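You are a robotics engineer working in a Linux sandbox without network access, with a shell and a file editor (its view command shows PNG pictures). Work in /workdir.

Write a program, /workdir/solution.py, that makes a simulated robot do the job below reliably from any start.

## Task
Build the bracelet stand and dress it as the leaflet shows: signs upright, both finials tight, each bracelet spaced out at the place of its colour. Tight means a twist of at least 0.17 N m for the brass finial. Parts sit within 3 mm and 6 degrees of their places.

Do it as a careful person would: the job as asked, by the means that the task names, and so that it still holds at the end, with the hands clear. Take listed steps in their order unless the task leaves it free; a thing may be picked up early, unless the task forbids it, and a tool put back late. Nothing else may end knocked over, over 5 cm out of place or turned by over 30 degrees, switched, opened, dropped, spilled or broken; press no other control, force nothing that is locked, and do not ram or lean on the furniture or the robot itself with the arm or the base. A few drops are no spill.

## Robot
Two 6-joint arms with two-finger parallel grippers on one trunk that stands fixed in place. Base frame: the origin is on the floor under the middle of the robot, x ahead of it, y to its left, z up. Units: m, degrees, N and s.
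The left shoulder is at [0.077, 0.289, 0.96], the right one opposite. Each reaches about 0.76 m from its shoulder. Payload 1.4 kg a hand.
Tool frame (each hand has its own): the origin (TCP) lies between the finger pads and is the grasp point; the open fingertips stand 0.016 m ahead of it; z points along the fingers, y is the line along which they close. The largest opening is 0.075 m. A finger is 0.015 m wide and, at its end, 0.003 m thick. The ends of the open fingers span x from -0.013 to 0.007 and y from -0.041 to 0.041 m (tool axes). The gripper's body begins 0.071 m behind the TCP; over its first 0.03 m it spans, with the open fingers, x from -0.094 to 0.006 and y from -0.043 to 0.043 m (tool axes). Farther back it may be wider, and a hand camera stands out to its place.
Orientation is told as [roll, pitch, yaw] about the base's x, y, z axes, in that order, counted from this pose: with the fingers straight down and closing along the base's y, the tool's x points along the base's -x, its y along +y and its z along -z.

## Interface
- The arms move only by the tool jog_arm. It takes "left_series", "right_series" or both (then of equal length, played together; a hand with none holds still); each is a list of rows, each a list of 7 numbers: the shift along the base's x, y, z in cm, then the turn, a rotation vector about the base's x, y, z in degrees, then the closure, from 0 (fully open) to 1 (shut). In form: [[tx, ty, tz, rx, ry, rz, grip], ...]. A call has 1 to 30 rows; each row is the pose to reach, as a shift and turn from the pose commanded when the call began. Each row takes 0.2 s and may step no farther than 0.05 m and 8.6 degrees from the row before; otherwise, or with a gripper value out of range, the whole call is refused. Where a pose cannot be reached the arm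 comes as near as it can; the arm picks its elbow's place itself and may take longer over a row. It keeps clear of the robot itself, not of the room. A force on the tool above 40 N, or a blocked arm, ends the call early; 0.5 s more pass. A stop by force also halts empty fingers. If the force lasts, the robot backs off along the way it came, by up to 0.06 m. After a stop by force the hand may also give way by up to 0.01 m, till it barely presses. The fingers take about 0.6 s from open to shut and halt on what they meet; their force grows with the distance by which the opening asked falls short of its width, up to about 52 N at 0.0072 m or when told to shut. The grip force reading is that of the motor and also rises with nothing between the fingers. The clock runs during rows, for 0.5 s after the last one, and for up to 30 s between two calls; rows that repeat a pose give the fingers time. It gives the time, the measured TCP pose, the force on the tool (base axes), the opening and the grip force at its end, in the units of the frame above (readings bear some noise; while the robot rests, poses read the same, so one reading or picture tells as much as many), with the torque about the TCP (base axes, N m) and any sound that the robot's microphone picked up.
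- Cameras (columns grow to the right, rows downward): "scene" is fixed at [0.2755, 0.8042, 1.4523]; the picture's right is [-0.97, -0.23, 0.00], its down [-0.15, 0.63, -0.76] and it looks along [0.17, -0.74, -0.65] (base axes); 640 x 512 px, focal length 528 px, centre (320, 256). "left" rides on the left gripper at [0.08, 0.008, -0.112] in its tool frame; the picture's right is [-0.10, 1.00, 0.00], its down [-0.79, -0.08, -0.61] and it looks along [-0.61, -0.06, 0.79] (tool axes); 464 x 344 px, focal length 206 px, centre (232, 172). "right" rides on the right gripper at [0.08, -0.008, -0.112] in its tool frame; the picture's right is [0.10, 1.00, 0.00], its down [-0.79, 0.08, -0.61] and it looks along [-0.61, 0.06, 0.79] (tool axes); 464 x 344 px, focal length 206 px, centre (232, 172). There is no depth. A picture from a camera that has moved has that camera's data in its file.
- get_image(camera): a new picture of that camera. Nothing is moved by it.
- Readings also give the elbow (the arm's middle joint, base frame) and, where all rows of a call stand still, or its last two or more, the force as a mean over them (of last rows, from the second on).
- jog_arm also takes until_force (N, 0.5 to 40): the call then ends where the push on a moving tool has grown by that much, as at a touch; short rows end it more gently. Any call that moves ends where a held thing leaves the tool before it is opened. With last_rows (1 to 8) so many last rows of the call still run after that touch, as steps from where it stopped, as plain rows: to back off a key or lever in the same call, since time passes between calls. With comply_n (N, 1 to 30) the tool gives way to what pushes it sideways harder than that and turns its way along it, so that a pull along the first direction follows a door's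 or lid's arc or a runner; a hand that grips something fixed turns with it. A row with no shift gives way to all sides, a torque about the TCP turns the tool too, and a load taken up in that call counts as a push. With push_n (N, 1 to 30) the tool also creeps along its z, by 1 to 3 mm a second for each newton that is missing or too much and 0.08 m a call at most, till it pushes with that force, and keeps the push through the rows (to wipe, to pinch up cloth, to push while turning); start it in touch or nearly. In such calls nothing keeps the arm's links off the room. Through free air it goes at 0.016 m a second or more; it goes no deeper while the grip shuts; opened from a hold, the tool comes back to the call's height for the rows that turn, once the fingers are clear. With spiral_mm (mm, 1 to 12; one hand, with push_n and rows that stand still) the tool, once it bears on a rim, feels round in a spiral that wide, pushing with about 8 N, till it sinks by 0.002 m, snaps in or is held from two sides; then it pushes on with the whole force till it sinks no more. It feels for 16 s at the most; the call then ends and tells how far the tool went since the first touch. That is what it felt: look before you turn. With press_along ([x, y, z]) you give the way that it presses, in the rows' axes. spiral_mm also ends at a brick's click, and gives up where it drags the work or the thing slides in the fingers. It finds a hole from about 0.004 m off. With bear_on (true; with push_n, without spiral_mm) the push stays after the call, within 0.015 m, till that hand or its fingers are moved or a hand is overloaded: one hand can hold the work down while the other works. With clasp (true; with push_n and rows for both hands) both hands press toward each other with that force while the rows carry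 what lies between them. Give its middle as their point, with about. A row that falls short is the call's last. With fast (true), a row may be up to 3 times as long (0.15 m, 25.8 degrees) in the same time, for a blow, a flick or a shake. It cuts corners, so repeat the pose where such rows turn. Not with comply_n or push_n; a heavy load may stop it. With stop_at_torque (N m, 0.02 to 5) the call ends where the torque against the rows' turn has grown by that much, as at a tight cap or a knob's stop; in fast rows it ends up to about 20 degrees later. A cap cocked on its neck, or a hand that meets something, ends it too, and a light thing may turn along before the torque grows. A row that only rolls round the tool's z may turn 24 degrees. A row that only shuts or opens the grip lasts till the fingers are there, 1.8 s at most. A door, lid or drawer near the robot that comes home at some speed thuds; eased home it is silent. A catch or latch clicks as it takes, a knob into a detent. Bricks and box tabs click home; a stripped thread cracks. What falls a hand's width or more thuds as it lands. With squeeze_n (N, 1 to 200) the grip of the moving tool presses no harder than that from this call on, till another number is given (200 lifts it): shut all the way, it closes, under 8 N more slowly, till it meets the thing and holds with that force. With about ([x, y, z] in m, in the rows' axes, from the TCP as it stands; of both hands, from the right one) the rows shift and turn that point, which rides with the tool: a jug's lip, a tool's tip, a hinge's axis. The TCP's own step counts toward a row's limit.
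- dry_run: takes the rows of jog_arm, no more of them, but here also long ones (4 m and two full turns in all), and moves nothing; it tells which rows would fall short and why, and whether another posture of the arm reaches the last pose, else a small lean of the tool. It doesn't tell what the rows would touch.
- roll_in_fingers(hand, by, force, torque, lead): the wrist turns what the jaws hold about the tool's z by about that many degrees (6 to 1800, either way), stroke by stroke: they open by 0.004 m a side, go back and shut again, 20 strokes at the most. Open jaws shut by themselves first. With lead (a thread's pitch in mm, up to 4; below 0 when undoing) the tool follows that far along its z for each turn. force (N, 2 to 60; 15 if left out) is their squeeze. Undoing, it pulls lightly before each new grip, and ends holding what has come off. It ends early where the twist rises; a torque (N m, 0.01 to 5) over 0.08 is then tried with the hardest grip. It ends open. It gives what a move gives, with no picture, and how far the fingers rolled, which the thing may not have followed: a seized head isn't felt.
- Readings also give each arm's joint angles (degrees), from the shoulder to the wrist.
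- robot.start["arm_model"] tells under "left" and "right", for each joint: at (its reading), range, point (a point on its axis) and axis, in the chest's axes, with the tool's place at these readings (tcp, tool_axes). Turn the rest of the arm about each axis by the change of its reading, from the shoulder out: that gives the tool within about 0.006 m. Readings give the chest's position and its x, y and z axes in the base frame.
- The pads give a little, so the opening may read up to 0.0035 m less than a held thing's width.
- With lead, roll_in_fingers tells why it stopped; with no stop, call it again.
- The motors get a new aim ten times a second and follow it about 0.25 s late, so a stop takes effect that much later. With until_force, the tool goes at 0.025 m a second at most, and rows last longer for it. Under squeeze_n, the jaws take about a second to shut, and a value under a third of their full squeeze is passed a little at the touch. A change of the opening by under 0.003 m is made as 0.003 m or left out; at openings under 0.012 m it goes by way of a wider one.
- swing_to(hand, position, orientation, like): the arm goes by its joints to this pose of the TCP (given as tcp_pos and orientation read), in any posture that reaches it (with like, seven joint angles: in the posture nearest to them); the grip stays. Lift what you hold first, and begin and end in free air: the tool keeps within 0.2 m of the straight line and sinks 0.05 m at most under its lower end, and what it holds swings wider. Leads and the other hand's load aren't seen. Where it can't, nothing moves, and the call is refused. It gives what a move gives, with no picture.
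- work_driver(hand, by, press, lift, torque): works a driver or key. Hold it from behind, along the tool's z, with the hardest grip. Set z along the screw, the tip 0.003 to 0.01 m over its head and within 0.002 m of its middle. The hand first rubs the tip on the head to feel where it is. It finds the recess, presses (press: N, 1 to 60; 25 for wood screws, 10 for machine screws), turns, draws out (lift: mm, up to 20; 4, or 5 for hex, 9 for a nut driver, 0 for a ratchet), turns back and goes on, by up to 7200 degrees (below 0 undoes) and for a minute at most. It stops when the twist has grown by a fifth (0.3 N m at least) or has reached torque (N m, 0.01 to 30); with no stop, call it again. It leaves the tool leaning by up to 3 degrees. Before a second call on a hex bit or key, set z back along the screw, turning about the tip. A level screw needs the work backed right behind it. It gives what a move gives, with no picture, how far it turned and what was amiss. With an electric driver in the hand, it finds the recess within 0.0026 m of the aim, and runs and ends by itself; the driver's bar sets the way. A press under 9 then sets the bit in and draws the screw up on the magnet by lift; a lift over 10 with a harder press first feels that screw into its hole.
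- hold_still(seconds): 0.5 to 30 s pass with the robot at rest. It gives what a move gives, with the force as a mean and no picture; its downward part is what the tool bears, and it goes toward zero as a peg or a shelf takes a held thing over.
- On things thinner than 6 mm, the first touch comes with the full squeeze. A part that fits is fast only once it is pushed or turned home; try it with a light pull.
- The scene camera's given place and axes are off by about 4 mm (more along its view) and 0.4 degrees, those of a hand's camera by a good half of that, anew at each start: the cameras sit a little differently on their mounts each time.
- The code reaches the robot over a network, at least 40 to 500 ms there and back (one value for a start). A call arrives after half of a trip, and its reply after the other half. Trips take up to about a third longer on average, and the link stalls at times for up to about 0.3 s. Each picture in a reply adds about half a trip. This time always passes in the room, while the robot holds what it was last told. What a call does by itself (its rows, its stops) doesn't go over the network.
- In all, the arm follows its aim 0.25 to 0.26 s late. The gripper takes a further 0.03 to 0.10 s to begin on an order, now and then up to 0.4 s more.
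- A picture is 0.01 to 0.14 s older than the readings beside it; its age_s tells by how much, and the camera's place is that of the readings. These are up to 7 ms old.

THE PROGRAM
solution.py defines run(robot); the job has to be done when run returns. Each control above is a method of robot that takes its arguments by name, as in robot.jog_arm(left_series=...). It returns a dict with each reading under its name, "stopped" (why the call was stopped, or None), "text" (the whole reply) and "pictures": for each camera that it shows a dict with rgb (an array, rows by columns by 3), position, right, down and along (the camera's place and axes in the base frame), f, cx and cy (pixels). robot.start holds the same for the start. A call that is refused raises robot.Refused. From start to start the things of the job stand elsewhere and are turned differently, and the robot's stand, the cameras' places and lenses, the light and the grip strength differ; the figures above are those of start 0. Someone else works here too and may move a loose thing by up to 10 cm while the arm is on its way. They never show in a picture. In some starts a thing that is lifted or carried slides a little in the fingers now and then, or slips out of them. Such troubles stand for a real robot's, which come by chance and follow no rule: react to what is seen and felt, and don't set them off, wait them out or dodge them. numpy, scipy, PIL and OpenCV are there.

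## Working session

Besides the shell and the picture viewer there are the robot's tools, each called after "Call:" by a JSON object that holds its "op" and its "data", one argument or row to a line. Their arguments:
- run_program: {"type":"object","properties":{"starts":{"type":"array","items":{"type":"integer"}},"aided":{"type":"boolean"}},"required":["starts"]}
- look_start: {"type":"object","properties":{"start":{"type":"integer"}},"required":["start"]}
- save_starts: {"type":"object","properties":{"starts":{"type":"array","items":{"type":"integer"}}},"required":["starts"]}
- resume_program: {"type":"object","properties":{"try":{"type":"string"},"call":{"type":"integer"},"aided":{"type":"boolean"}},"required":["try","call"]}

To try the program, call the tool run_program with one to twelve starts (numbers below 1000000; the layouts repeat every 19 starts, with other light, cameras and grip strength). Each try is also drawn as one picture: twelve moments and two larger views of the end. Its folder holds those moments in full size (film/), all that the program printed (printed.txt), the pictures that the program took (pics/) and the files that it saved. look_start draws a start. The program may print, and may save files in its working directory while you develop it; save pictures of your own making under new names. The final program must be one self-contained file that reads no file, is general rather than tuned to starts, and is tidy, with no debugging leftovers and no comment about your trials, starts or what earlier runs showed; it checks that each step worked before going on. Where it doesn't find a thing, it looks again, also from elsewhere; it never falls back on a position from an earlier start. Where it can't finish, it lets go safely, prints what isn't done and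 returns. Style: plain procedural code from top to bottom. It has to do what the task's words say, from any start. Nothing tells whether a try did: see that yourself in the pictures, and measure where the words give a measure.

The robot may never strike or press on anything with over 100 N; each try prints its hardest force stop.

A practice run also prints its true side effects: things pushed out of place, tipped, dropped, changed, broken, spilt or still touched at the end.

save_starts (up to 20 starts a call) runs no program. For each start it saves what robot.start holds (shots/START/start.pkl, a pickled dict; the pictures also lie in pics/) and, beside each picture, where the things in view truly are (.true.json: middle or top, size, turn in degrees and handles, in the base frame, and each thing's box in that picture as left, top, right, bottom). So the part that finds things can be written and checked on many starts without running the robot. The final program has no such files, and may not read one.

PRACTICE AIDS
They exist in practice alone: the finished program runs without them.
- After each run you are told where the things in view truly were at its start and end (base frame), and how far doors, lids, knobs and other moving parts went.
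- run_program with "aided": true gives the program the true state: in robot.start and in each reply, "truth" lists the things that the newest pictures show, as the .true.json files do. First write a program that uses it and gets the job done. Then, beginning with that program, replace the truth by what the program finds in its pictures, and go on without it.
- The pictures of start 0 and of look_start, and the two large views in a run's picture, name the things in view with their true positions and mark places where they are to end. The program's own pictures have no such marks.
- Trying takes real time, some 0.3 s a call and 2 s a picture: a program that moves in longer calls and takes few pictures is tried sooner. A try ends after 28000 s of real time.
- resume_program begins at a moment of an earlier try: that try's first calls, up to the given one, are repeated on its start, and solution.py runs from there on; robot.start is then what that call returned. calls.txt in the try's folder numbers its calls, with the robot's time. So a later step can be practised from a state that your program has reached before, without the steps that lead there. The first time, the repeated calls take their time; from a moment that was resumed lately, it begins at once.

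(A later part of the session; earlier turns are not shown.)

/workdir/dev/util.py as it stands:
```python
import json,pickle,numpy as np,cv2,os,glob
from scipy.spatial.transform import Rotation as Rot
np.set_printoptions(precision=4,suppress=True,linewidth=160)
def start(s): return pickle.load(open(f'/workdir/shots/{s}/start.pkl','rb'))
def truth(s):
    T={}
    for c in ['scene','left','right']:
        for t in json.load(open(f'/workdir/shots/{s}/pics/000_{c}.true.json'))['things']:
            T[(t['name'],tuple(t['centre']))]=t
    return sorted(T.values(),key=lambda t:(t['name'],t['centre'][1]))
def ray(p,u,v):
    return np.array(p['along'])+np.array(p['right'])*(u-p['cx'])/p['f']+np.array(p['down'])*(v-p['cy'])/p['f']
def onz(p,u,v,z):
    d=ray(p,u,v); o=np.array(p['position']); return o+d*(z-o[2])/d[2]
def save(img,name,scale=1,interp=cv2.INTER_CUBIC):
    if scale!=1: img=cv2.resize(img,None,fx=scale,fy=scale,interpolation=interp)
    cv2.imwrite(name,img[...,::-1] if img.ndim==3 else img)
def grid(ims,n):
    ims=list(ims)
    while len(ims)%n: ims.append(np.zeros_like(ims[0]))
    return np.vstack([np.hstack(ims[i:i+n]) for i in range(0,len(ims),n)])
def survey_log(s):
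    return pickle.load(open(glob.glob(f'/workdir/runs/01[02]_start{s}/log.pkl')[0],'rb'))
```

```bash
cd /workdir/dev; cat src/p4_calib.py src/p5_room.py src/p6_move.py
```

```text
# ---------------------------------------------------------------- where the hands truly are

# An arm's errors (degrees and mm), row by row: joint zeros, its mount's shift and turn, its camera's shift and turn,
# and the joints' backlash, flex and play. Each has a usual value and a spread.
ERROR_MEAN = np.array([[0, 0.37, 0.29, -0.3, 0, 0], [0, 0, 0, 0, -0.97, 0], [0, 0, 0, 0, 0, 0],
                       [-0.12, -0.02, 0, -0.01, -0.05, -0.05], [0, -0.04, -0.05, -0.18, 0, 0], [0, 0, 0, -0.14, -0.19, 0]])
ERROR_SPREAD = np.array([[0.6, 0.6, 0.6, 2.5, 2, 3], [8, 5, 2.5, 0.3, 0.35, 0], [0.4, 0.4, 0.4, 0.3, 0.3, 0.3],
                         [0.07] * 6, [0, 0.03, 0.03, 0.2, 0.2, 0], [0, 0, 0, 0.15, 0.15, 0]])
ARMS = {hand: {"errors": ERROR_MEAN, "mount": CAMERA_MOUNT[hand]} for hand in SIDE}


def joint_error(hand, q, way, errors):
    zeros, _, _, backlash, flex, play = errors
    torque = weight_torque(hand, q)
    return zeros + backlash * way + flex * torque + play * np.tanh(10 * torque)


def mount_error(hand, errors):
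    return pose(p=shoulder(hand)) @ nudge(errors[1]) @ pose(p=-shoulder(hand))


def true_tool(hand, q, way=0.0, errors=None):
    """The pose of the tool at these joint readings, after the joints last moved this way."""
    errors = ARMS[hand]["errors"] if errors is None else errors
    return mount_error(hand, errors) @ forward(hand, q + joint_error(hand, q, way, errors))


def joints_for(hand, T, way=0.0):
    """The joint readings at which the tool truly has this pose; NaN where there are none."""
    errors = ARMS[hand]["errors"]
    q = inverse(hand, inv(mount_error(hand, errors)) @ T)
    return q - joint_error(hand, q - errors[0], way, errors)


def camera_on(hand, errors=None):
    errors = ARMS[hand]["errors"] if errors is None else errors
    return nudge(errors[2]) @ ARMS[hand]["mount"]


def eye_of(picture, errors=None):
    return true_tool(picture["hand"], picture["q"], picture["way"], errors) @ camera_on(picture["hand"], errors)


def fit_mount(hand, pictures):
    """Find the camera's place on the gripper from pictures of the open fingers."""
    views = [view_of({**picture, "free": np.ones_like(picture["free"])}, CAMERA_MOUNT[hand]) for picture in pictures]
    fingers = refine("fingers", np.eye(4), views, [2.5, 2.5, 2.5, 0.02, 0.02, 0.02], 10)[0]
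    ARMS[hand]["mount"] = inv(fingers) @ CAMERA_MOUNT[hand]


def fit_cast(hand, pictures):
    """Find the colour that this camera gives to the table top."""
    tints = np.vstack([table_pixels(picture, eye_of(picture)) for picture in pictures])
    ARMS[hand]["cast"] = np.median(tints[tints[:, 2] > np.percentile(tints[:, 2], 45)], 0)
    for picture in pictures:
        balance(picture, eye_of(picture), ARMS[hand]["cast"])


def rough_errors(hand, pictures):
    """Search for the joint zeros at which all pictures show the base in one place. Gives that pose, or None."""
    ARMS[hand]["errors"] = ERROR_MEAN
    fit_cast(hand, pictures)
    views = [view_of(picture, eye_of(picture)) for picture in pictures]
    poses = hunches("slab", "upright", chart(views, (0.1, -0.5), (0.85, 0.55)), 20)
    if not len(poses):
        return None
    start = poses[np.argmax(sum(likeness("slab", poses, views)))]
    random, mean, spread = np.random.default_rng(2), np.zeros(12), np.eye(12)
    for _ in range(9):
        z = random.multivariate_normal(mean, spread, 250)
        errors = np.repeat(ERROR_MEAN[:, None], len(z), 1)
        errors[0] += z[:, :6] * ERROR_SPREAD[0]
        errors[1, :, :3] += z[:, 6:9] * ERROR_SPREAD[1, :3]
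        poses = start @ nudge(np.c_[25 * z[:, 9:11], np.zeros((len(z), 3)), 5 * z[:, 11]])
        score = sum(sum(likeness("slab", view["eye"] @ inv(eye_of(view["picture"], errors)) @ poses, [view], 80)) for view in views)
        best = np.argsort(0.03 * (z[:, :9] ** 2).sum(1) - score)[:30]
        mean, spread = z[best].mean(0), 0.75 * np.cov(z[best].T) + 0.25 * spread
    ARMS[hand]["errors"] = errors[:, best].mean(1)
    return poses[best[0]]


def sighting(picture, kind, T, reach):
    """The base's pose in the camera by one picture alone, or None if that isn't clear."""
    view = view_of(picture, eye_of(picture))
    T, share, count, information = refine(kind, T, [view], [10, 10, 10, 3, 3, 3], reach, view["eye"])
    if share < 0.8 or count < 60:
        return None
    noise = np.diag(np.repeat([0.0003, np.radians(0.06)], 3) ** 2) * (1 if kind == "base" else 25)
    weight = np.linalg.cholesky(np.linalg.inv(np.linalg.inv(information + np.eye(6)) + noise)).T
    return picture["q"], picture["way"], inv(view["eye"]) @ T, weight


def fit_errors(sightings, base):
    """Fit the arms' errors and the base's pose to the sightings of each hand. Gives the pose and each one's misfit."""
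    stacks = {hand: [np.array(part) for part in zip(*found)] for hand, found in sightings.items()}
    errors_in = lambda z: zip(stacks, ERROR_MEAN + ERROR_SPREAD * z[3:].reshape(-1, 6, 6))
    base_in = lambda z: base @ nudge(np.array([z[0], z[1], 0, 0, 0, z[2]]))

    def misfits(z):
        rows = []
        for hand, errors in errors_in(z):
            q, way, seen, weight = stacks[hand]
            off = seen @ inv(base_in(z)) @ true_tool(hand, q, way, errors) @ camera_on(hand, errors)
            rows.append(np.einsum("nij,nj->ni", weight, np.c_[off[:, :3, 3], np.radians(turn_of(off))]))
        return np.vstack(rows)

    def eased(z):
        rows = misfits(z)
        return np.r_[(rows / (1 + (rows ** 2).sum(1, keepdims=True) / 25) ** 0.35).ravel(), z[3:]]

    start = [(ARMS[hand]["errors"] - ERROR_MEAN).ravel() / np.maximum(ERROR_SPREAD.ravel(), 1e-6) for hand in stacks]
    z = least_squares(eased, np.concatenate([np.zeros(3)] + start), ftol=1e-3, max_nfev=30).x
    for hand, errors in errors_in(z):
        ARMS[hand]["errors"] = errors
    return base_in(z), np.linalg.norm(misfits(z), axis=1)


def calibrate(pictures, base, rounds=(("base", 5), ("base", 3))):
    """Improve the errors of the arms that took these pictures. Gives the base's pose, or None if they don't agree on one."""
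    for kind, reach in rounds:
        found = {}
        for picture in pictures:
            found.setdefault(picture["hand"], []).extend(filter(None, [sighting(picture, kind, base, reach)]))
        if min(map(len, found.values())) < 4:
            return None
        base, misfits = fit_errors(found, pose(rot([0, 0, yaw_of(base)]), np.r_[base[:2, 3], TABLE_Z + 0.028]))
    return base if np.median(misfits) < 5 else None


def first_calibration(hand, pictures):
    """The same for an arm of which nothing is known yet."""
    base = rough_errors(hand, pictures)
    if base is None or (base := calibrate(pictures, base, (("slab", 8), ("slab", 5)))) is None:
        return None
    views = best_views([view_of(picture, eye_of(picture)) for picture in pictures], base, 8)
    fits = [settle_on("base", base @ spin(z=yaw), views, [2, 2, 0, 0, 0, 1]) for yaw in (0, 90, 180, 270)]
    return calibrate(pictures, max(fits, key=lambda fit: fit[1])[0])


# ---------------------------------------------------------------- room to move

THINGS = {"trunk": {"kind": "trunk", "pose": np.eye(4), "state": "fixed"}}
# A finger row by row: tool z, the x where it begins, and its thickness (mm).
FINGER = [(16, -9, 3), (8, -14, 4.5), (0, -19, 6), (-10, -26, 8), (-20, -37, 11), (-30, -49, 15), (-40, -69, 19), (-48, -92, 22)]
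FINGER_POINTS = np.array([[x, y, z, 0] for z, low, thick in FINGER for x in np.linspace(low, 6, 3 - low // 40) for y in (0, thick)]) / 1000
BODY_BALLS = np.array([[x, y, -86, 15] for x in (-79, -56, -32, -9) for y in (-28, 0, 28)]
                      + [[x, y, z, 0] for x in (-94, 6) for y in (-43, -21, 0, 21, 43) for z in (-71, -101)]
                      + [[-44, 0, z, 34] for z in (-115, -140, -166)] + [[x, 0, -122, 10] for x in (10, 30, 50)]) / 1000


def arm_balls(hand, q, width):
    """Centres (..., n, 3) and radii of balls that cover an arm from the elbow to the fingertips."""
    elbow, knuckle, wrist, tool = chain(hand, q + ARMS[hand]["errors"][0])
    finger = FINGER_POINTS + [0, width / 2, 0, 0]
    own = np.vstack([finger, finger * [1, -1, 1, 1], BODY_BALLS, [0.085, 0.008 * SIDE[hand], -0.119, 0.02]])
    forearm = np.stack([elbow + part * (knuckle - elbow) for part in (0, 0.25, 0.5, 0.75, 1)], -2)
    centres = np.concatenate([put(true_tool(hand, q), own[:, :3]), put(wrist, [[-0.045, 0, 0], [0, 0, -0.037]]), forearm], -2)
    return centres, np.r_[own[:, 3], 0.04, 0.04, 0.06, 0.06, 0.055, 0.05, 0.05]


def room_round(points, radii, skip=(), close=()):
    """The least distance from each set of points (..., n, 3) to the table and the things, up to 0.04 m.
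    The things named as close are meant to be come near, so their distance counts for more."""
    flat, radii = points.reshape(-1, 3), np.broadcast_to(radii, points.shape[:-1]).ravel()
    room = np.full(len(flat), 0.04)
    if "table" not in skip:
        room = np.minimum(room, (flat[:, 2] - radii - TABLE_Z) * (8 if "table" in close else 1))
    for name, thing in THINGS.items():
        if name not in skip and thing["state"] != "held":
            frames, halves, middles = SHAPES[thing["kind"]]["solids"]
            near = np.linalg.norm(flat - thing["pose"][:3, 3], axis=1) - radii < SHAPES[thing["kind"]]["radius"] + 0.04
            if near.any():
                apart = distance_to((thing["pose"] @ frames, halves, middles), flat[near]) - radii[near]
                room[near] = np.minimum(room[near], apart * (8 if name in close else 1))
    return room.reshape(points.shape[:-1]).min(-1, initial=0.04)


def arm_room(hand, q, width, skip=(), close=()):
    """The same for an arm, which also has to keep off both shoulders."""
    centres, radii = arm_balls(hand, q, width)
    other = np.linalg.norm(centres - shoulder(OTHER[hand]), axis=-1) - radii - 0.11
    own = np.linalg.norm(centres[..., :-5, :] - shoulder(hand), axis=-1) - radii[:-5] - 0.075
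    return np.minimum(room_round(centres, radii, skip, close), np.minimum(other.min(-1), own.min(-1)))


def thing_room(kind, poses, skip=(), close=()):
    """The same for a thing at these poses."""
    form = SHAPES[kind]
    return room_round(put(poses, np.vstack([form["edges"][:90, :3], form["skin"][:40, :3]])), 0.0, skip, close)


def load_room(hand, q):
    """The room round an arm as it now grips, with what it holds."""
    arm = ARMS[hand]
    room = arm_room(hand, q, max(arm["width"], FULL_OPEN * (1 - arm["grip"])))
    return np.minimum(room, thing_room(THINGS[arm["held"]]["kind"], true_tool(hand, q) @ arm["hold"])) if arm["held"] else room


def strain(q):
    """How awkward a posture is; infinite if it is out of range."""
    margin = np.minimum(q - JOINT_RANGE[:, 0], JOINT_RANGE[:, 1] - q) - [0, 0, 20, 0, 10, 0]
    cost = (np.maximum(1 - margin / 20, 0) ** 2).sum(-1) + (((q - [0, 30, 80, 40, 90, 0]) / [150, 150, 150, 200, 120, 250]) ** 2).sum(-1)
    return np.where((margin > 2.5).all(-1), cost, np.inf)


def is_free(hand, a, b, ends):
    """Whether the straight way between two postures has room, of which less is asked near the route's ends."""
    q = np.linspace(a, b, int(np.abs(b - a).max() / 1.5) + 2)
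    asked = np.min([room - 0.003 + 0.002 * np.abs(q - end).max(1) for end, room in ends], 0)
    return all((load_room(hand, q[k::4]) > np.minimum(asked[k::4], 0.025)).all() for k in range(min(4, len(q))))


def route(hand, start, goal):
    """Postures by which the arm gets from one posture to another without touching anything."""
    ends = [(q, load_room(hand, q)) for q in (start, goal)]
    if is_free(hand, start, goal, ends):
        return [goal]
    random = np.random.default_rng(3)
    parts = np.clip(random.uniform(-0.4, 1.4, (600, 1)), 0, 1)
    tools = true_tool(hand, start + parts * (goal - start))
    steps = (random.normal(size=(600, 6)) * [50, 50, 60, 12, 12, 15] + [-20, 0, 80, 0, 0, 0]) * random.uniform(0.1, 1.6, (600, 1))
    nodes = joints_for(hand, pose(rot(steps[:, 3:]) @ tools[:, :3, :3], tools[:, :3, 3] + steps[:, :3] / 1000))
    nodes = nodes[np.isfinite(strain(nodes))]
    nodes = np.vstack([start, goal, nodes[load_room(hand, nodes) > 0.03][:150]])
    lengths = np.linalg.norm((nodes[:, None] - nodes) * [1, 1, 1, 0.6, 0.6, 0.3], axis=-1) + 8
    tried = set()
    for _ in range(600):
        before = dijkstra(lengths, indices=1, directed=False, return_predecessors=True)[1]
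        if before[0] < 0:
            break
        way = [0]
        while way[-1] != 1:
            way.append(before[way[-1]])
        for i, j in zip(way, way[1:]):
            if (i, j) not in tried and not is_free(hand, nodes[i], nodes[j], ends):
                lengths[i, j] = lengths[j, i] = np.inf
                break
            tried.add((i, j))
        else:
            return list(nodes[way[1:]])
    raise RuntimeError("no free way for the " + hand + " arm")


# ---------------------------------------------------------------- moving the arms

STIFFNESS = np.array([80, 80, 80, 10, 10, 10.0])
TOOL_FLIP = np.diag([-1.0, 1, -1])


def note(reply):
    """Keep both arms' readings, and the way in which each joint last moved."""
    for hand, arm in ARMS.items():
        R = Rotation.from_euler("xyz", reply[hand + "_orientation"], degrees=True).as_matrix() @ TOOL_FLIP
        q = inverse(hand, pose(R, reply[hand + "_tcp_pos"]))
        step = q - arm.get("q", q)
        arm["way"] = np.where(np.abs(step) > 0.15, np.sign(step), arm.get("way", 0.0))
        arm["q"], arm["width"] = q, reply[hand + "_width"]


def tool_of(hand):
    return true_tool(hand, ARMS[hand]["q"], ARMS[hand]["way"])


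def swing(robot, hand, q):
    """Send the arm to a posture near by, which also makes its aim known again."""
    T, now = forward(hand, q), ARMS[hand]["q"]
    angles = Rotation.from_matrix(T[:3, :3] @ TOOL_FLIP).as_euler("xyz", degrees=True)
    note(robot.swing_to(hand=hand, position=T[:3, 3].tolist(), orientation=angles.tolist(), like=np.insert(now, 2, 0).tolist()))
    ARMS[hand]["aim"] = np.array(q)


def play(robot, hand, aims, **options):
    """Give the motors these aims one after another, with rows in between where a step is too long."""
    arm, rows = ARMS[hand], []
    aims = np.clip(aims, JOINT_RANGE[:, 0] + 0.3, JOINT_RANGE[:, 1] - 0.3)
    for a, b in zip(np.vstack([arm["aim"], aims]), aims):
        length, angle = gap(forward(hand, a), forward(hand, b))
        rows += list(np.linspace(a, b, int(max(length / 0.04, angle / 7, np.abs(b - a).max() / 8)) + 2)[1:])
    for part in np.array_split(rows, (len(rows) + 29) // 30):
        start, tools = forward(hand, arm["aim"]), forward(hand, part)
        series = np.c_[100 * (tools[:, :3, 3] - start[:3, 3]), turn_of(tools @ inv(start)), np.full(len(part), arm["grip"])]
        reply = robot.jog_arm(**{hand + "_series": series.tolist()}, **options)
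        note(reply)
        arm["aim"] = part[-1]
        if reply["stopped"]:
            swing(robot, hand, arm["q"])
            raise RuntimeError(f"the {hand} arm was stopped: {reply['stopped']}")
    return reply


def lead(hand, q, way):
    """How far beyond a posture the aim has to lie for joints that move this way to get there against friction."""
    torque = weight_torque(hand, q)
    band = [0.51, 0.56, 0.95, 0.66, 0.8, 0.82] + np.abs(torque) * [0, 0.1, 0, 0.39, 0, 0]
    return way * band + [0, 0.17, -0.12, 0.12, 0, 0] + torque * [0, 0.06, 0, 0.27, 1.8, 0]


def bearing(hand, q, force, point):
    """How far beyond a posture the aim has to lie for the arm to press with this force at a point in the room."""
    lever = point - true_tool(hand, q)[:3, 3]
    return np.degrees(jacobian(hand, q).T @ np.r_[force, np.cross(lever, force)] / STIFFNESS)


def follow(robot, hand, postures, extra=0.0):
    """Lead the joints through these postures, one a row, and let them rest at the last."""
    path, way, ways = np.vstack([ARMS[hand]["q"], postures]), np.zeros(6), []
    for k in range(1, len(path)):
        ahead = path[min(k + 1, len(path) - 1)] - path[k - 1]
        way = np.where(np.abs(ahead) > 0.06, np.sign(ahead), way)
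        ways.append(way)
    aims = path[1:] + lead(hand, path[1:], np.array(ways)) + extra
    return play(robot, hand, np.vstack([aims, aims[-1], aims[-1], aims[-1] - lead(hand, path[-1], way) + lead(hand, path[-1], 0)]))


def eased(length, angle, pace):
    """Fractions of a way, one a row, that start and end gently."""
    t = np.linspace(0, 1, int(max(length / pace, angle / (180 * pace))) + 4)[1:]
    return 6 * t ** 2 - 8 * t ** 3 + 3 * t ** 4


def glide(robot, hand, goal, pace=0.012):
    """Move the tool in a straight line to a pose."""
    start = tool_of(hand)
    way = np.sign(joints_for(hand, goal) - ARMS[hand]["q"])
    postures = joints_for(hand, blend(start, goal, eased(*gap(start, goal), pace)), way)
    if not np.isfinite(postures).all():
        raise RuntimeError(f"out of the {hand} arm's reach")
    follow(robot, hand, postures)


def travel(robot, hand, goal):
    """Move the arm to a posture by a free way."""
    corners = [ARMS[hand]["q"]] + route(hand, ARMS[hand]["q"], goal)
    legs = [a + eased(np.abs(b - a).max() / 180, 0, 0.022)[:, None] * (b - a) for a, b in zip(corners, corners[1:])]
    follow(robot, hand, np.vstack(legs))


def grip(robot, hand, opening, squeeze=200):
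    """Set the fingers to an opening; at 0 they close on what is between them."""
    ARMS[hand]["grip"] = float(np.clip(1 - opening / FULL_OPEN, 0, 1))
    play(robot, hand, [ARMS[hand]["aim"]] * 3, squeeze_n=squeeze)


def snap(robot, hand):
    """Take a picture with a hand's camera."""
    arm = ARMS[hand]
    picture = develop(robot.get_image(camera=hand)["pictures"][hand], hand, arm["mount"], arm["width"], arm["way"])
    if "cast" in arm:
        balance(picture, eye_of(picture), arm["cast"])
    return picture
```

```bash
cd /workdir/dev; cat src/p7_look.py src/p8_plan.py
```

```text
# ---------------------------------------------------------------- looking round

# Tool poses of the left hand (mirrored for the right) from which the whole table is seen: x, y, z, heading, tilt, lean.
SURVEY = [(0.25, 0.52, 1.0, 0, 2, 0), (0.25, 0.28, 1.0, 0, 2, 0), (0.25, 0.05, 1.0, 0, 4, 0), (0.42, 0.07, 1.03, 0, 22, 0),
          (0.42, 0.32, 1.03, 0, 15, 0), (0.42, 0.55, 1.03, 0, 20, 0), (0.56, 0.42, 1.04, -15, 38, 0), (0.52, 0.2, 1.03, -75, 25, -20),
          (0.4, 0.2, 1.03, -90, 25, -10), (0.3, 0.15, 1.03, -50, 20, 0), (0.36, 0.0, 1.03, 20, 25, 20), (0.3, 0.12, 1.06, 0, 35, 0),
          (0.45, 0.3, 1.03, 70, 10, 20)]
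# For each kind that is searched for: the merit that a find needs, and the names of its things.
STOCK = {"leaflet": (0.1, ["leaflet"]), "bar": (0.4, ["bar 1", "bar 2"]), "tall post": (0.35, ["tall post"]),
         "red sign": (0.4, ["red sign"]), "tray": (0.3, ["tray 1", "tray 2"]), "collar": (0.45, ["collar 1", "collar 2"]),
         "finial": (0.5, ["finial 1", "finial 2"]), "bracelet": (0.42, [f"bracelet {k}" for k in range(8)])}
REST_POSE = (0.17, 0.52, 1.05, 55, 10, 0)
OUTLOOKS = np.array([downward(heading, tilt, lean) for heading in range(-135, 136, 15) for tilt in range(-15, 61, 15) for lean in (-25, 0, 25)])


def posture(hand, x, y, z, heading, tilt, lean):
    s = SIDE[hand]
    return inverse(hand, moved(downward(s * heading, tilt, s * lean), [x, s * y, z]))


def make_way(robot, hand):
    """Send the other arm to its resting place."""
    rest = posture(OTHER[hand], *REST_POSE)
    if np.abs(ARMS[OTHER[hand]]["q"] - rest).max() > 5:
        travel(robot, OTHER[hand], rest)


def covers(*without):
    return [(thing["kind"], thing["pose"]) for name, thing in THINGS.items()
            if name not in without and thing["state"] not in ("held", "guessed")]


def look_at(robot, hand, point, distance, earlier=(), without=()):
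    """A view of a point from about that far, from another side than the earlier views; None if there is no such place."""
    camera = camera_on(hand)
    sight = put(camera, [[0, -0.35 * distance, 0.94 * distance]])
    tools = moved(OUTLOOKS, point - put(OUTLOOKS, sight)[:, 0])
    q, eyes = joints_for(hand, tools), (tools @ camera)[:, :3, 3]
    sides = unit(eyes - point)
    cost = strain(q) + np.abs(q - ARMS[hand]["q"]).max(1) / 120 + 2 * (sides[:, 2] - 0.85) ** 2
    for view in earlier:
        cost = cost + 3 * np.exp(-((sides - unit(view["eye"][:3, 3] - point)) ** 2).sum(1) / 0.25)
    unseen = [name for name, thing in THINGS.items() if name in without or thing["state"] == "guessed"]
    for k in np.argsort(cost)[:min(120, np.isfinite(cost).sum())]:
        line = np.linspace(eyes[k], point + 0.05 * sides[k], 20)
        if load_room(hand, q[k]) > 0.025 and room_round(line, 0.0, unseen) > 0.008:
            make_way(robot, hand)
            travel(robot, hand, q[k])
            picture = snap(robot, hand)
            return view_of(picture, eye_of(picture), covers(*without))
    return None


def circle(robot, hand, point, distance, count, without=()):
    """Views of a point from several sides."""
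    views = []
    for _ in range(count):
        views += filter(None, [look_at(robot, hand, point, distance, views, without)])
    return views


def nearer_hand(point):
    return "left" if point[1] > 0 else "right"


def survey(robot, hand):
    """Picture the table from high up with one hand and learn its arm's errors. Gives the pictures and the base's pose."""
    make_way(robot, hand)
    grip(robot, hand, FULL_OPEN)
    pictures = []
    for place in SURVEY[::5]:
        travel(robot, hand, posture(hand, *place))
        pictures.append(snap(robot, hand))
    fit_mount(hand, pictures)
    grip(robot, hand, 0.0)
    for place in SURVEY[::-1]:
        travel(robot, hand, posture(hand, *place))
        pictures.append(snap(robot, hand))
    base = rough_errors(hand, pictures)
    if base is not None:
        pictures += [view["picture"] for view in circle(robot, hand, base[:3, 3], 0.41, 4)]
        base = first_calibration(hand, pictures)
    if base is None:
        raise RuntimeError(f"the {hand} camera didn't show the base clearly")
    return pictures, base


def enter(name, kind, T, views, rest="upright", state="loose"):
    THINGS[name] = {"kind": kind, "pose": T, "rest": rest, "state": state}
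    for view in views:
        cover(view, kind, T)


def missing(kind):
    return [name for name in STOCK[kind][1] if name not in THINGS]


def accept(kind, found, views, extra=0.0):
    """Enter the clearest of these finds as things that were missing. Tells whether there were any."""
    before = missing(kind)
    for merit, rest, T in sorted(found, key=lambda entry: -entry[0]):
        if missing(kind) and merit >= STOCK[kind][0] + extra and is_vacant(kind, T):
            enter(missing(kind)[0], kind, T, views, rest)
    return missing(kind) != before


def gather(kind, views):
    if missing(kind):
        accept(kind, find(kind, views, ["upright"]), views)


def gather_bracelets(views):
    """Bracelets lie or stand on the table, or stand in the pockets of the trays."""
    if missing("bracelet"):
        accept("bracelet", find("bracelet", views, ["upright", "lying"], 12), views, 0.1)
    gather("tray", views)
    pockets = [THINGS[name]["pose"] @ shift(x=x / 1000, z=0.03) for name in STOCK["tray"][1] if name in THINGS for x in POCKET_X]
    while missing("bracelet") and pockets:
        found = try_poses("bracelet", "upright", np.array(pockets), np.zeros(len(pockets)), views, len(pockets))
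        if not accept("bracelet", found, views):
            break


def gather_signs(views):
    """The red sign is the easiest to see; the others stand in the rack's other slots."""
    gather("red sign", views)
    if "red sign" in THINGS and "rack" not in THINGS:
        red = THINGS["red sign"]["pose"]
        red = THINGS["red sign"]["pose"] = red @ spin(z=180 * (red[0, 0] < 0))
        slots = [red @ shift(x=0.04 * k) for k in range(-2, 3)]
        fits = {kind: [settle_on(kind, T, best_views(views, T), [1.5, 1.5, 0.5, 0, 0, 1]) for T in slots] for kind in ("cream sign", "black sign")}
        orders = [(i, j) for i in range(5) for j in range(5) if len({i, j, 2}) == 3 and np.ptp([i, j, 2]) == 2]
        i, j = max(orders, key=lambda order: fits["cream sign"][order[0]][1] + fits["black sign"][order[1]][1])
        enter("cream sign", "cream sign", fits["cream sign"][i][0], views)
        enter("black sign", "black sign", fits["black sign"][j][0], views)
        enter("rack", "rack", slots[(i + j + 2) // 3] @ shift(z=-0.022), views, state="fixed")


def gather_posts(views):
    """The tall post is the easier to see; the short one stands next to it in the holder."""
    gather("tall post", views)
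    if "tall post" in THINGS and "holder" not in THINGS:
        tall = THINGS["tall post"]["pose"]
        poses = np.array([tall @ spin(z=yaw) @ shift(y=0.06) for yaw in range(0, 360, 3)])
        T = poses[np.argmax(sum(likeness("short post", poses, best_views(views, tall @ shift(z=0.06), 12))))]
        THINGS["tall post"]["pose"] = T @ shift(y=-0.06)
        enter("short post", "short post", T, views)
        enter("holder", "holder", T @ shift(y=-0.03, z=0.009), views, state="fixed")


def gather_tall(views):
    gather("leaflet", views)
    gather("bar", views)
    gather_posts(views)
    if "leaflet" in THINGS and "holder" in THINGS:
        THINGS["unknown"]["kind"] = "low clutter"


def take_stock(views):
    """Find in the views all that isn't known yet. Gives the names of what is still missing."""
    gather_tall(views)
    gather_signs(views)
    gather_bracelets(views)
    gather("collar", views)
    gather("finial", views)
    for kind, rest in (("bracelet", "lying"), ("finial", "upright"), ("collar", "upright"), ("bracelet", "upright")):
        if missing(kind):
            spots = odd_spots(views)[:60 // len(yaws_for(kind, rest)) + 6]
            accept(kind, [entry for spot in spots for entry in search(kind, views, [rest], spot, 0.045)], views, 0.05)
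    gather("tray", views)
    return [name for kind in STOCK for name in missing(kind)]


def start_afresh(pictures, base):
    """Forget all but the table and the base. Gives the pictures' views."""
    for name in list(THINGS)[1:]:
        del THINGS[name]
    THINGS["unknown"] = {"kind": "high clutter", "pose": shift(z=TABLE_Z), "state": "guessed"}
    views = [view_of(picture, eye_of(picture), covers()) for picture in pictures]
    if views:
        find_table(chart(views, (0.1, -0.8), (1.0, 0.8)))
        enter("base", "base", base, views)
    return views


def name_bracelets(views):
    """Give each bracelet the name of its colour."""
    rings = [THINGS.pop(name) for name in STOCK["bracelet"][1]]
    shares = [hues_of(ring["pose"], views) for ring in rings]
    for k, colour in zip(*linear_sum_assignment([list(share.values()) for share in shares], maximize=True)):
        THINGS[list(shares[k])[colour] + " bracelet"] = rings[k]


def look_round(robot):
    """Learn the arms' errors and where everything is: first from high up, then from nearer."""
    start_afresh([], None)
    (left, seen_left), (right, seen_right) = survey(robot, "left"), survey(robot, "right")
    pictures, base = left + right, blend(seen_left, seen_right, [0.5])[0]
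    for hand, seen in zip(SIDE, (seen_left, seen_right)):
        ARMS[hand]["errors"][1, :2] += 1000 * (base - seen)[:2, 3]
    if (base := calibrate(pictures, base, (("base", 7), ("base", 4)))) is not None:
        gather_tall(start_afresh(pictures, base))
        for hand in ("right", "left"):
            spots = [[TABLE[0, 0] + x, SIDE[hand] * y, TABLE_Z] for x, y in ((0.1, 0.2), (0.1, 0.33), (0.1, 0.46), (0.36, 0.45), (0.42, 0.27))]
            views = circle(robot, hand, base[:3, 3], 0.23, 6, ["base"]) + [look_at(robot, hand, np.array(spot), 0.27) for spot in spots]
            pictures += [view["picture"] for view in views if view]
        base = calibrate(pictures, base)
    if base is None:
        raise RuntimeError("the pictures don't agree on where the base is")
    views, visited = start_afresh(pictures, base), [np.zeros(3)]
    for _ in range(4):
        if not (unseen := take_stock(views)):
            del THINGS["unknown"]
            name_bracelets(views)
            return views
        for spot in [spot for spot in odd_spots(views) if np.linalg.norm(spot - visited, axis=1).min() > 0.04][:3]:
            visited.append(spot)
            views += circle(robot, nearer_hand(spot), spot, 0.24, 3)
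    raise RuntimeError("not found: " + ", ".join(unseen))


# ---------------------------------------------------------------- choosing grasps

PAD = np.array([[-0.002, 0, 0.007]])
UP = np.array([0.0, 0.0, 1.0])
TILTS = range(-30, 51, 10)


def pinches(frame, x, low, tilts, width, cost=0.0):
    """Grasps from above in a frame of the thing, with the pads at x and the fingertips down to that height (mm)."""
    grasps = []
    for tilt in tilts:
        tool = downward(0, tilt)
        place = [x / 1000 - put(tool, PAD)[0, 0], 0, low / 1000 - put(tool, FINGER_POINTS[:24, :3])[:, 2].min()]
        grasps.append((frame @ moved(tool, place), width / 1000, cost + 0.3 * (tilt / 50) ** 2))
    return grasps


def turns(axis, step):
    return pose(rot(np.arange(0, 360, step)[:, None] * AXES[axis]))


SIGN_GRASPS = pinches(spin(), 0, 11, TILTS, 54) + pinches(spin(z=180), 0, 11, TILTS, 54)
# For each kind: its grasps (tool pose on the thing, width, cost), the turns that leave it alike, and the squeeze (N).
HANDLING = {
    "cream sign": (SIGN_GRASPS, turns(2, 360), 30),
    "black sign": (SIGN_GRASPS, turns(2, 360), 30),
    "red sign": (SIGN_GRASPS, turns(2, 360), 30),
    "short post": (pinches(spin(), 0, SHAFT["short post"] - 18, TILTS, 20), turns(2, 90), 200),
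    "tall post": (pinches(spin(), 0, SHAFT["tall post"] - 18, TILTS, 20), turns(2, 90), 200),
    "collar": (pinches(spin(), 0, -3.3, TILTS, 40) + pinches(spin(), -12, -3.3, (45, 50), 40), turns(2, 90), 200),
    "bar": (pinches(spin(), 0, -6, TILTS, 46)
            + sum([pinches(spin(x=roll), x, -10, (-20, 0, 20, 35), 44, 1) for roll in (-55, -40, -20, 20, 40, 55) for x in (-34, 34)], []),
            turns(2, 180), 200),
    "finial": (pinches(spin(), 0, -9, TILTS, 24), turns(2, 15), 200),
    "bracelet": (pinches(spin(), 0, -10, TILTS, 65) + pinches(spin(y=90), 0, -8.3, (-35, -30, 0, 20, 35, 45, 50), 65),
                 np.vstack([turns(0, 15), spin(z=180) @ turns(0, 15)]), 20),
}


def line(poses, step, count):
    """For each pose, poses along a straight way that begins there."""
    return moved(poses[..., None, :, :], np.linspace(0, 1, count)[:, None] * np.asarray(step)[..., None, :])


def stations(hand, name, P, out, spare, close=()):
    """The ways in which a hand can hold a thing at a pose, move it free by the shift out, and come or go with the fingers
    open by the spare width. Gives for each usable grasp its cost, the thing's pose and the empty hand's shift."""
    thing, best = THINGS[name], {}
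    grasps, alike, _ = HANDLING[thing["kind"]]
    holds, widths, costs = map(np.array, zip(*grasps))
    tools = (P @ alike)[None] @ holds[:, None]
    g, s = np.nonzero(np.isfinite(strain(joints_for(hand, tools))))
    close, count = [name, "table", *close], int(np.linalg.norm(out) / 0.02) + 2
    THINGS[name] = {**thing, "pose": P, "state": "loose"}
    for width in np.unique(widths[g]):
        some = np.nonzero(widths[g] == width)[0]
        opening = min(width + spare, FULL_OPEN)
        some = some[arm_room(hand, joints_for(hand, tools[g[some], s[some]]), opening, (), close) > 0.003]
        if not len(some):
            continue
        T = tools[g[some], s[some]]
        backs = 0.07 * np.stack([-T[:, :3, 2], unit(UP - T[:, :3, 2]), np.broadcast_to(UP, (len(T), 3))], 1)
        carried, empty = joints_for(hand, line(T, out, count)), joints_for(hand, line(T[:, None], backs, 5))
        cost = strain(carried).max(-1)[:, None] + 0.3 * strain(empty).max(-1) + costs[g[some], None]
        k, b = np.nonzero(np.isfinite(cost))
        room = np.minimum(arm_room(hand, carried[k], width, [name], close).min(-1, initial=1), arm_room(hand, empty[k, b], opening, (), close).min(-1, initial=1))
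        for k, b, total in zip(k, b, np.where(room > 0.003, cost[k, b] + np.maximum(0.02 - room, 0) * 60, np.inf)):
            if total < best.get(g[some[k]], [np.inf])[0]:
                best[g[some[k]]] = (total, P @ alike[s[some[k]]], backs[k, b])
    THINGS[name] = thing
    return best


# ---------------------------------------------------------------- the stand as the leaflet shows it

SOCKET_DEPTH, SLOT_DEPTH, SAG = 22, 12, 7.3
POSTS = list(SOCKET_X)
# Bracelets in the leaflet's order: the post whose bar they hang on, and how far to the left of it (mm).
BRACELETS = {"yellow": ("short post", -45), "teal": ("short post", 45), "purple": ("short post", -90), "orange": ("short post", 90),
             "white": ("tall post", -45), "red": ("tall post", 45), "blue": ("tall post", -90), "green": ("tall post", 90)}


def places():
    """The parts' places in the leaflet's order: the kind or name that goes there, its pose on the base,
    and the shift (in the base's axes) that takes it off."""
    top = {post: SHAFT[post] - SOCKET_DEPTH for post in POSTS}
    rows = [(sign, [SLOT_X, SLOT_Y[sign], 27 - SLOT_DEPTH], 0, [0, 0, SLOT_DEPTH + 12]) for sign in ("black sign", "red sign", "cream sign")]
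    rows += [(post, [SOCKET_X[post], 0, -SOCKET_DEPTH], 0, [0, 0, SOCKET_DEPTH + 12]) for post in POSTS[::-1]]
    rows += [("collar", [SOCKET_X[post], 0, 4.5], 0, [0, 0, top[post] + TENON + STUD + 10]) for post in POSTS[::-1]]
    rows += [("bar", [SOCKET_X[post], 0, top[post] + 23], 90, [0, 0, TENON + STUD + 10]) for post in POSTS]
    rows += [("finial", [SOCKET_X[post], 0, top[post] + TENON + 11], 0, [0, 0, STUD + 10]) for post in POSTS]
    rows += [(colour + " bracelet", [SOCKET_X[post], y, top[post] + 23], 90, [0, np.sign(y) * 150 - y, 0]) for colour, (post, y) in BRACELETS.items()]
    return [(part, moved(spin(z=yaw), np.array(place) / 1000), np.array(out) / 1000) for part, place, yaw, out in rows]
```

```bash
cd /workdir/dev; cat hooks.py lib.py ex8.py ex9.py; cat pl2.py
```

```text
# ---- dev hooks
import pickle,time as _time,traceback
np.set_printoptions(precision=2,suppress=True,linewidth=200)
LOG={'shots':[],'calls':[],'marks':[]}; TRUTH={}
def spy(robot):
    class Spy:
        Refused=robot.Refused; start=robot.start
        def get_image(self,camera):
            r=robot.get_image(camera=camera); p=dict(r['pictures'][camera]); p['cam']=camera
            if camera in ARMS:
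                a=ARMS[camera]; p.update(w=a['width'],way=np.copy(a['way']),held=a.get('held'),hold=a.get('hold'),things={n:dict(t) for n,t in THINGS.items()},arm={k:a[k] for k in('errors','mount','cast') if k in a})
            p['truth']=r.get('truth'); p['call']=len(LOG['calls']); TRUTH['now']=r.get('truth'); LOG['shots'].append(p); LOG['calls'].append(('pic',camera)); return r
        def __getattr__(self,n):
            def f(**k):
                r=getattr(robot,n)(**k); LOG['calls'].append((n,{a:b for a,b in k.items() if 'series' not in a},{a:b for a,b in r.items() if a not in('pictures','truth')},k.get('left_series',k.get('right_series')),{h:np.copy(ARMS[h].get('aim')) for h in SIDE})); TRUTH['reply']=r; return r
            return f
    return Spy()
def dump():
    pickle.dump(LOG,open('log.pkl','wb'))
def begin(robot):
    for arm in ARMS.values(): arm.update(grip=0.0,held=None)
    note(robot.start)
    for hand in SIDE: swing(robot,hand,posture(hand,*SURVEY[0]))
def err(hand,T):
    D=tool_of(hand); return np.r_[(D-T)[:3,3]*1000,turn_of(D@inv(T))]
import copy; cv2.setNumThreads(1)
def state():
    return copy.deepcopy({'things':THINGS,'table':TABLE,'arms':ARMS})
def mark(name):
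    LOG['marks'].append((name,len(LOG['calls']),state()))
def restore(st,robot):
    THINGS.clear(); THINGS.update(st['things']); TABLE[:]=st['table']
    for h in SIDE: ARMS[h].clear(); ARMS[h].update(st['arms'][h])
    note(robot.start) if 'left_tcp_pos' in robot.start else None

def resume(robot,s=None,file=None):
    st=pickle.load(open(file,'rb')) if file else pickle.load(open('/workdir/dev/worlds.pkl','rb'))[s][2]
    restore(st,robot)
def wrench(hand):
    r=TRUTH['reply']; return np.r_[r[hand+'_wrist_force'],r[hand+'_torque']]
import sys,time; sys.path.insert(0,'/workdir/dev')
from util import *
for _f in sorted(glob.glob('/workdir/dev/src/p*.py')): exec(compile(open(_f).read(),_f,'exec'))
bare=view_of
def overlay(view,items,k=2,mask=False):
    pic=view['picture']; im=cv2.resize(np.clip(pic['smooth'],0,255).astype(np.uint8),None,fx=k,fy=k,interpolation=cv2.INTER_CUBIC)
    if mask: im[cv2.resize(pic['free'].astype(np.uint8),None,fx=k,fy=k,interpolation=cv2.INTER_NEAREST)==0,0]+=60
    for kind,T in items:
        f=trace(view,kind,T,2)
        if f:
            for u in project(pic,put(inv(view['eye'])@T,f['points'])): cv2.circle(im,tuple(np.int32((u+.5)*k)),max(1,k//3),(0,255,0),-1)
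    return im[::-1,::-1]
def true_things(s):
    out=[]
    for t in truth(s):
        n=t['name']; c=np.array(t['centre']); y=t['yaw']
        if 'base' in n: out.append(('base',pose(rot([0,0,y+90]),[c[0],c[1],.768])))
        elif 'post' in n: out.append((n.split()[0]+' post',pose(rot([0,0,y+90]),[c[0],c[1],.746])))
        elif 'collar' in n: out.append(('collar',pose(rot([0,0,y]),c)))
        elif 'velvet' in n: out.append(('bar',pose(rot([0,0,y]),c)))
        elif 'bracelet' in n: out.append(('bracelet',pose(rot([0,0,y])@rot([0,t['tilt'],0]),c)))
    S=sorted([t['centre'] for t in truth(s) if 'sign' in t['name']])
    if len(S)==3: out+=[(k+' sign',pose(p=c)) for k,c in zip(('red','cream','black'),S)]
    return out
def oldcam(h,p,q,way,tau,mount):
    T=forward(h,q+p[:6]+p[17:23]*way+p[23:29]*tau+p[29:35]*np.tanh(tau/.1)); sh=pose(p=shoulder(h))
    return sh@pose(rot([p[9],p[10],0]),p[6:9]/1000)@inv(sh)@T@pose(rot(p[11:14]),p[14:17]/1000)@mount
def true_views(s):
    CAL=pickle.load(open('/tmp/cal.pkl','rb')); OUT=pickle.load(open('/tmp/sight.pkl','rb')); L,M=survey_log(s); V=[]
    for h in SIDE:
        o=OUT[s,h]; W=[]
        for x in o['S']:
            p=L[x['i']]; pic=develop(p,h,o['mount'],p['w'],p['way']); W.append(bare(pic,oldcam(h,CAL[s,h],x['q'],x['way'],x['tau'],o['mount'])))
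        t=np.vstack([table_pixels(v['picture'],v['eye']) for v in W]); t=t[t[:,2]>np.percentile(t[:,2],45)]; cast=np.median(t,0)
        for v in W: balance(v['picture'],v['eye'],cast)
        V+=W
    return V
def more_things(s):
    T=true_things(s); d=dict(T)
    T.append(('holder',pose(p=np.r_[(d['short post'][:2,3]+d['tall post'][:2,3])/2,.753]))); T.append(('rack',pose(p=np.r_[d["cream sign"][:2,3],.752])))
    return T
def crop(v,items,at,size=.09,k=6):
    X=put(inv(v['eye']),[at])[0]; u=project(v['picture'],X); r=int(size*206/X[2]); 
    if not in_sight(v['picture'],X,u)[0]: return None
    im=overlay(v,items,k)[::-1,::-1]; return cv2.resize(cv2.getRectSubPix(np.ascontiguousarray(im),(2*r*k,2*r*k),tuple((u+.5)*k)),(460,460),interpolation=cv2.INTER_AREA)[::-1,::-1]
def load_survey(s):
    L,M=survey_log(s); P=[]
    for h in SIDE:
        fit_mount(h,[develop(p,h,CAMERA_MOUNT[h],p['w'],p['way']) for p in L if p['cam']==h and p['w']>.07])
        P+=[develop(p,h,ARMS[h]['mount'],p['w'],p['way']) for p in L if p['cam']==h]
    return P
def cal_views(s):
    """views by the program's own calibration, and the pose that takes truth into that frame"""
    P=load_survey(s)
    if not os.path.exists(f'/tmp/c{s}.pkl'):
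        B=calibrate(P); pickle.dump((B,{h:dict(ARMS[h]) for h in SIDE}),open(f'/tmp/c{s}.pkl','wb'))
    B,A=pickle.load(open(f'/tmp/c{s}.pkl','rb'))
    for h in SIDE: ARMS[h].update(A[h]); fit_cast(h,[p for p in P if p['hand']==h])
    return [view_of(p,eye_of(p),[('trunk',np.eye(4))]) for p in P],B,B@inv(dict(true_things(s))['base'])
def run_log(n,s=None): return pickle.load(open(glob.glob(f'/workdir/runs/{n:03d}_start{"*" if s is None else s}/log.pkl')[0],'rb'))
def shot_view(p,cov=()):
    h=p['cam']; ARMS[h].update(p['arm']); pic=develop(p,h,ARMS[h]['mount'],p['w'],p['way'])
    if 'cast' in ARMS[h]: balance(pic,eye_of(pic),ARMS[h]['cast'])
    return view_of(pic,eye_of(pic),cov)
def zoom(v,items,at,size=.05,px=300,gain=1):
    X=put(inv(v['eye']),[at])[0]; u=project(v['picture'],X); r=size*v['picture']['f']/X[2]; k=px/(2*r)
    M=np.array([[k,0,px/2-k*u[0]],[0,k,px/2-k*u[1]]]); im=np.clip(255*(cv2.warpAffine(v['picture']['smooth'],M,(px,px),flags=cv2.INTER_CUBIC).clip(0)*gain/255)**.8,0,255).astype(np.uint8)
    for kind,T in items:
        f=trace(v,kind,T,2)
        if f:
            for w in project(v['picture'],put(inv(v['eye'])@T,f['points'])): cv2.circle(im,tuple(np.int32(np.round(M@[w[0],w[1],1]))),1,(0,255,0),-1)
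    return im[::-1,::-1]
def load_run(n,s,count=None):
    L=run_log(n,s); P=[]
    for h in SIDE: ARMS[h].update([p for p in L['shots'] if p['cam']==h][-1]['arm'])
    for p in L['shots'][:count]:
        h=p['cam']; P.append(develop(p,h,ARMS[h]['mount'],p['w'],p['way'])); balance(P[-1],eye_of(P[-1]),ARMS[h]['cast'])
    return L,P
def report(s,things=None,least=0):
    things=things or THINGS; W=things['base']['pose']@inv(dict(true_things(s))['base']); o=''
    for n,t in things.items():
        c=[gap(t['pose'],W@T)[0]*1000 for k,T in more_things(s) if k==t['kind']]
        if n not in('trunk','base','unknown') and (not c or min(c)>least): o+='%s(%d,%d,%d)%s '%(n.replace('bracelet','b'),*t['pose'][:3,3]*1000,'e%.0f'%min(c) if c else '')
    print(s,o)
import copy
def world(s):
    st=copy.deepcopy(pickle.load(open('/workdir/dev/worlds.pkl','rb'))[s][2]); THINGS.clear(); THINGS.update(st['things']); TABLE[:]=st['table']
    for h in SIDE: ARMS[h].clear(); ARMS[h].update(st['arms'][h])
COL={'teal':(0,150,150),'blue':(0,0,255),'purple':(150,0,200),'red':(255,0,0),'orange':(255,140,0),'yellow':(220,200,0),'green':(0,180,0),'white':(150,150,150)}
def draw(k=330,label=''):
    im=np.full((int(.8*k),int(1.4*k),3),255,np.uint8); f=lambda p:(int((.7-p[1])*k),int((.9-p[0])*k))
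    cv2.rectangle(im,f(TABLE[0]),f(TABLE[1]),(200,200,200))
    for n,t in THINGS.items():
        for p in put(t['pose'],SHAPES[t['kind']]['edges'][:,:3]): cv2.circle(im,f(p),0,COL.get(n.split()[0],(0,0,0)),-1)
    cv2.putText(im,label,(3,14),0,.5,(0,0,0)); return im
def run(robot):
    robot=spy(robot)
    try:
        begin(robot); V=look_round(robot)
        make_way(robot,'left'); make_way(robot,'right'); mark('looked'); print(PRE,os.path.exists('/workdir/dev'),os.path.exists('/tmp/w0.pkl'),len(V),'views',len(LOG['calls']),round(_time.process_time()))
    except Exception: traceback.print_exc(limit=-2)
    dump()
def run(robot):
    robot=spy(robot); resume(robot,14); R=[]; S=[]
    rng=np.random.default_rng(0)
    def rec(h): S.append((h,ARMS[h]['aim'].copy(),ARMS[h]['q'].copy(),wrench(h)))
    def dither(h,q,amp,n,hold=1):
        band=lead(h,q,1)-lead(h,q,0); k=np.arange(n)
        play(robot,h,np.vstack([np.repeat(q+lead(h,q,0)+band*(np.linspace(amp,0.55,n)*(-1.0)**k)[:,None],hold,0),q+lead(h,q,0)]))
    try:
      for h in SIDE:
        make_way(robot,h)
        for place in ((.42,.03,.88,-30,20,0),(.45,.1,.95,-80,40,0),(.36,.3,.87,0,0,0)):
            travel(robot,h,posture(h,*place)); T0=tool_of(h)
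            for m in ('plain','d1','d2','d3'):
                for k in range(4):
                    T=moved(T0,rng.normal(size=3)*.012); glide(robot,h,T); rec(h); q=joints_for(h,T)
                    if m=='d1': dither(h,q,1.8,12)
                    if m=='d2': dither(h,q,1.6,10,2)
                    if m=='d3': dither(h,q,1.4,24)
                    rec(h); R.append((h,place,m,ARMS[h]['q']-q,err(h,T)))
    except Exception: traceback.print_exc(limit=-2)
    LOG['R']=R; LOG['S']=S; dump()
from pl1 import *
for a in sys.argv[1:]:
    x,y,yaw=map(float,a.split(',')); print(a,np.round(feas(x,y,yaw),1),flush=True)
```

```bash
cd /workdir; ls start0/pics; ls runs; cat dev/util.py; cat dev/pl1.py; ls shots | head -30
```

```text
000_left.json
000_left.png
000_right.json
000_right.png
000_scene.json
000_scene.png
002_start4
003_start0
004_start2
005_start0
005_start17
006_start0
007_start4
008_start4
009_start0
009_start15
009_start16
009_start7
010_start0
010_start1
010_start2
011_start0
012_start10
012_start11
012_start12
012_start13
012_start14
012_start3
012_start4
012_start5
012_start6
012_start7
012_start8
012_start9
013_start9
014_start0
015_start2
015_start9
016_start0
016_start1
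016_start4
016_start7
016_start8
016_start9
017_start10
017_start12
017_start13
017_start2
017_start3
017_start5
017_start6
018_start1
018_start11
018_start14
018_start15
018_start16
018_start17
018_start18
019_start14
import json,pickle,numpy as np,cv2,os,glob
from scipy.spatial.transform import Rotation as Rot
np.set_printoptions(precision=4,suppress=True,linewidth=160)
def start(s): return pickle.load(open(f'/workdir/shots/{s}/start.pkl','rb'))
def truth(s):
    T={}
    for c in ['scene','left','right']:
        for t in json.load(open(f'/workdir/shots/{s}/pics/000_{c}.true.json'))['things']:
            T[(t['name'],tuple(t['centre']))]=t
    return sorted(T.values(),key=lambda t:(t['name'],t['centre'][1]))
def ray(p,u,v):
    return np.array(p['along'])+np.array(p['right'])*(u-p['cx'])/p['f']+np.array(p['down'])*(v-p['cy'])/p['f']
def onz(p,u,v,z):
    d=ray(p,u,v); o=np.array(p['position']); return o+d*(z-o[2])/d[2]
def save(img,name,scale=1,interp=cv2.INTER_CUBIC):
    if scale!=1: img=cv2.resize(img,None,fx=scale,fy=scale,interpolation=interp)
    cv2.imwrite(name,img[...,::-1] if img.ndim==3 else img)
def grid(ims,n):
    ims=list(ims)
    while len(ims)%n: ims.append(np.zeros_like(ims[0]))
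    return np.vstack([np.hstack(ims[i:i+n]) for i in range(0,len(ims),n)])
def survey_log(s):
    return pickle.load(open(glob.glob(f'/workdir/runs/01[02]_start{s}/log.pkl')[0],'rb'))
from lib import *
def kind_of(part): return 'bracelet' if 'brace' in part else part
def tilt_of(T): return np.degrees(np.arccos(-T[2,2]))
def feas(x,y,yaw,verbose=False):
    for n in list(THINGS)[1:]: del THINGS[n]
    B=moved(spin(z=yaw),[x,y,.768]); THINGS['base']={'kind':'base','pose':B,'state':'loose'}; o=[]
    for i,(part,Q,out) in enumerate(places()):
        n=f'p{i}'; THINGS[n]={'kind':kind_of(part),'pose':B@Q,'state':'loose'}
        r={h:stations(h,n,B@Q,B[:3,:3]@out,.007 if 'sign' in part else .016,list(THINGS)[1:]) for h in SIDE}
        if verbose: print(part,' '.join(h[0]+':'+','.join('%d(%.1f)'%(g,v[0]) for g,v in sorted(r[h].items()) if v[0]<3 and (part!='bar' or g<9)) for h in SIDE))
        o.append(min([v[0] for h in SIDE for v in r[h].values()]+[9.9]))
    return o
if __name__=='__main__':
    t=time.time(); feas(.36,0,0,True); print(time.time()-t)
    for x,y,yaw in ((.31,0,0),(.41,0,0),(.45,0,0),(.49,0,0),(.41,.08,0),(.41,0,20),(.41,0,180),(.47,0,180)): print(x,y,yaw,np.round(feas(x,y,yaw),1))
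0
1
10
11
12
13
14
15
16
17
18
2
3
4
5
6
7
8
9
```

Call:
{"op": "look_start", "data": {
  "start": 14
}}

```text
time_s: 0.0
left_tcp_pos: [0.2575, 0.0949, 1.0294]
left_orientation: [-2.2, -1.5, -0.8]
left_wrist_force: [-0.1, 0.3, -0.3]
left_torque: [-0.01, -0.02, 0.01]
left_width: 0.0749
left_grasp_force: 0.1
left_joint angles: [40.1, 8.6, 0.0, 83.9, 85.0, 89.3, 39.3]
left_elbow: [0.1049, 0.262, 1.2209]
right_tcp_pos: [0.2562, -0.095, 1.0263]
right_orientation: [-0.2, -0.2, 1.0]
right_wrist_force: [-0.2, -0.4, -0.6]
right_torque: [0.02, -0.04, 0.0]
right_width: 0.0749
right_grasp_force: 0.0
right_joint angles: [40.7, 10.5, 0.0, 82.4, 87.0, 90.3, 39.7]
right_elbow: [0.1121, -0.255, 1.2201]
chest position: [0.0, -0.0001, 0.96]
chest axes: [[1.0, 0.0, 0.0], [0.0, 1.0, 0.0], [0.0, 0.0, 1.0]]
pictures: runs/020_start14/pics/000_scene.png, runs/020_start14/pics/000_right.png, runs/020_start14/pics/000_left.png
```

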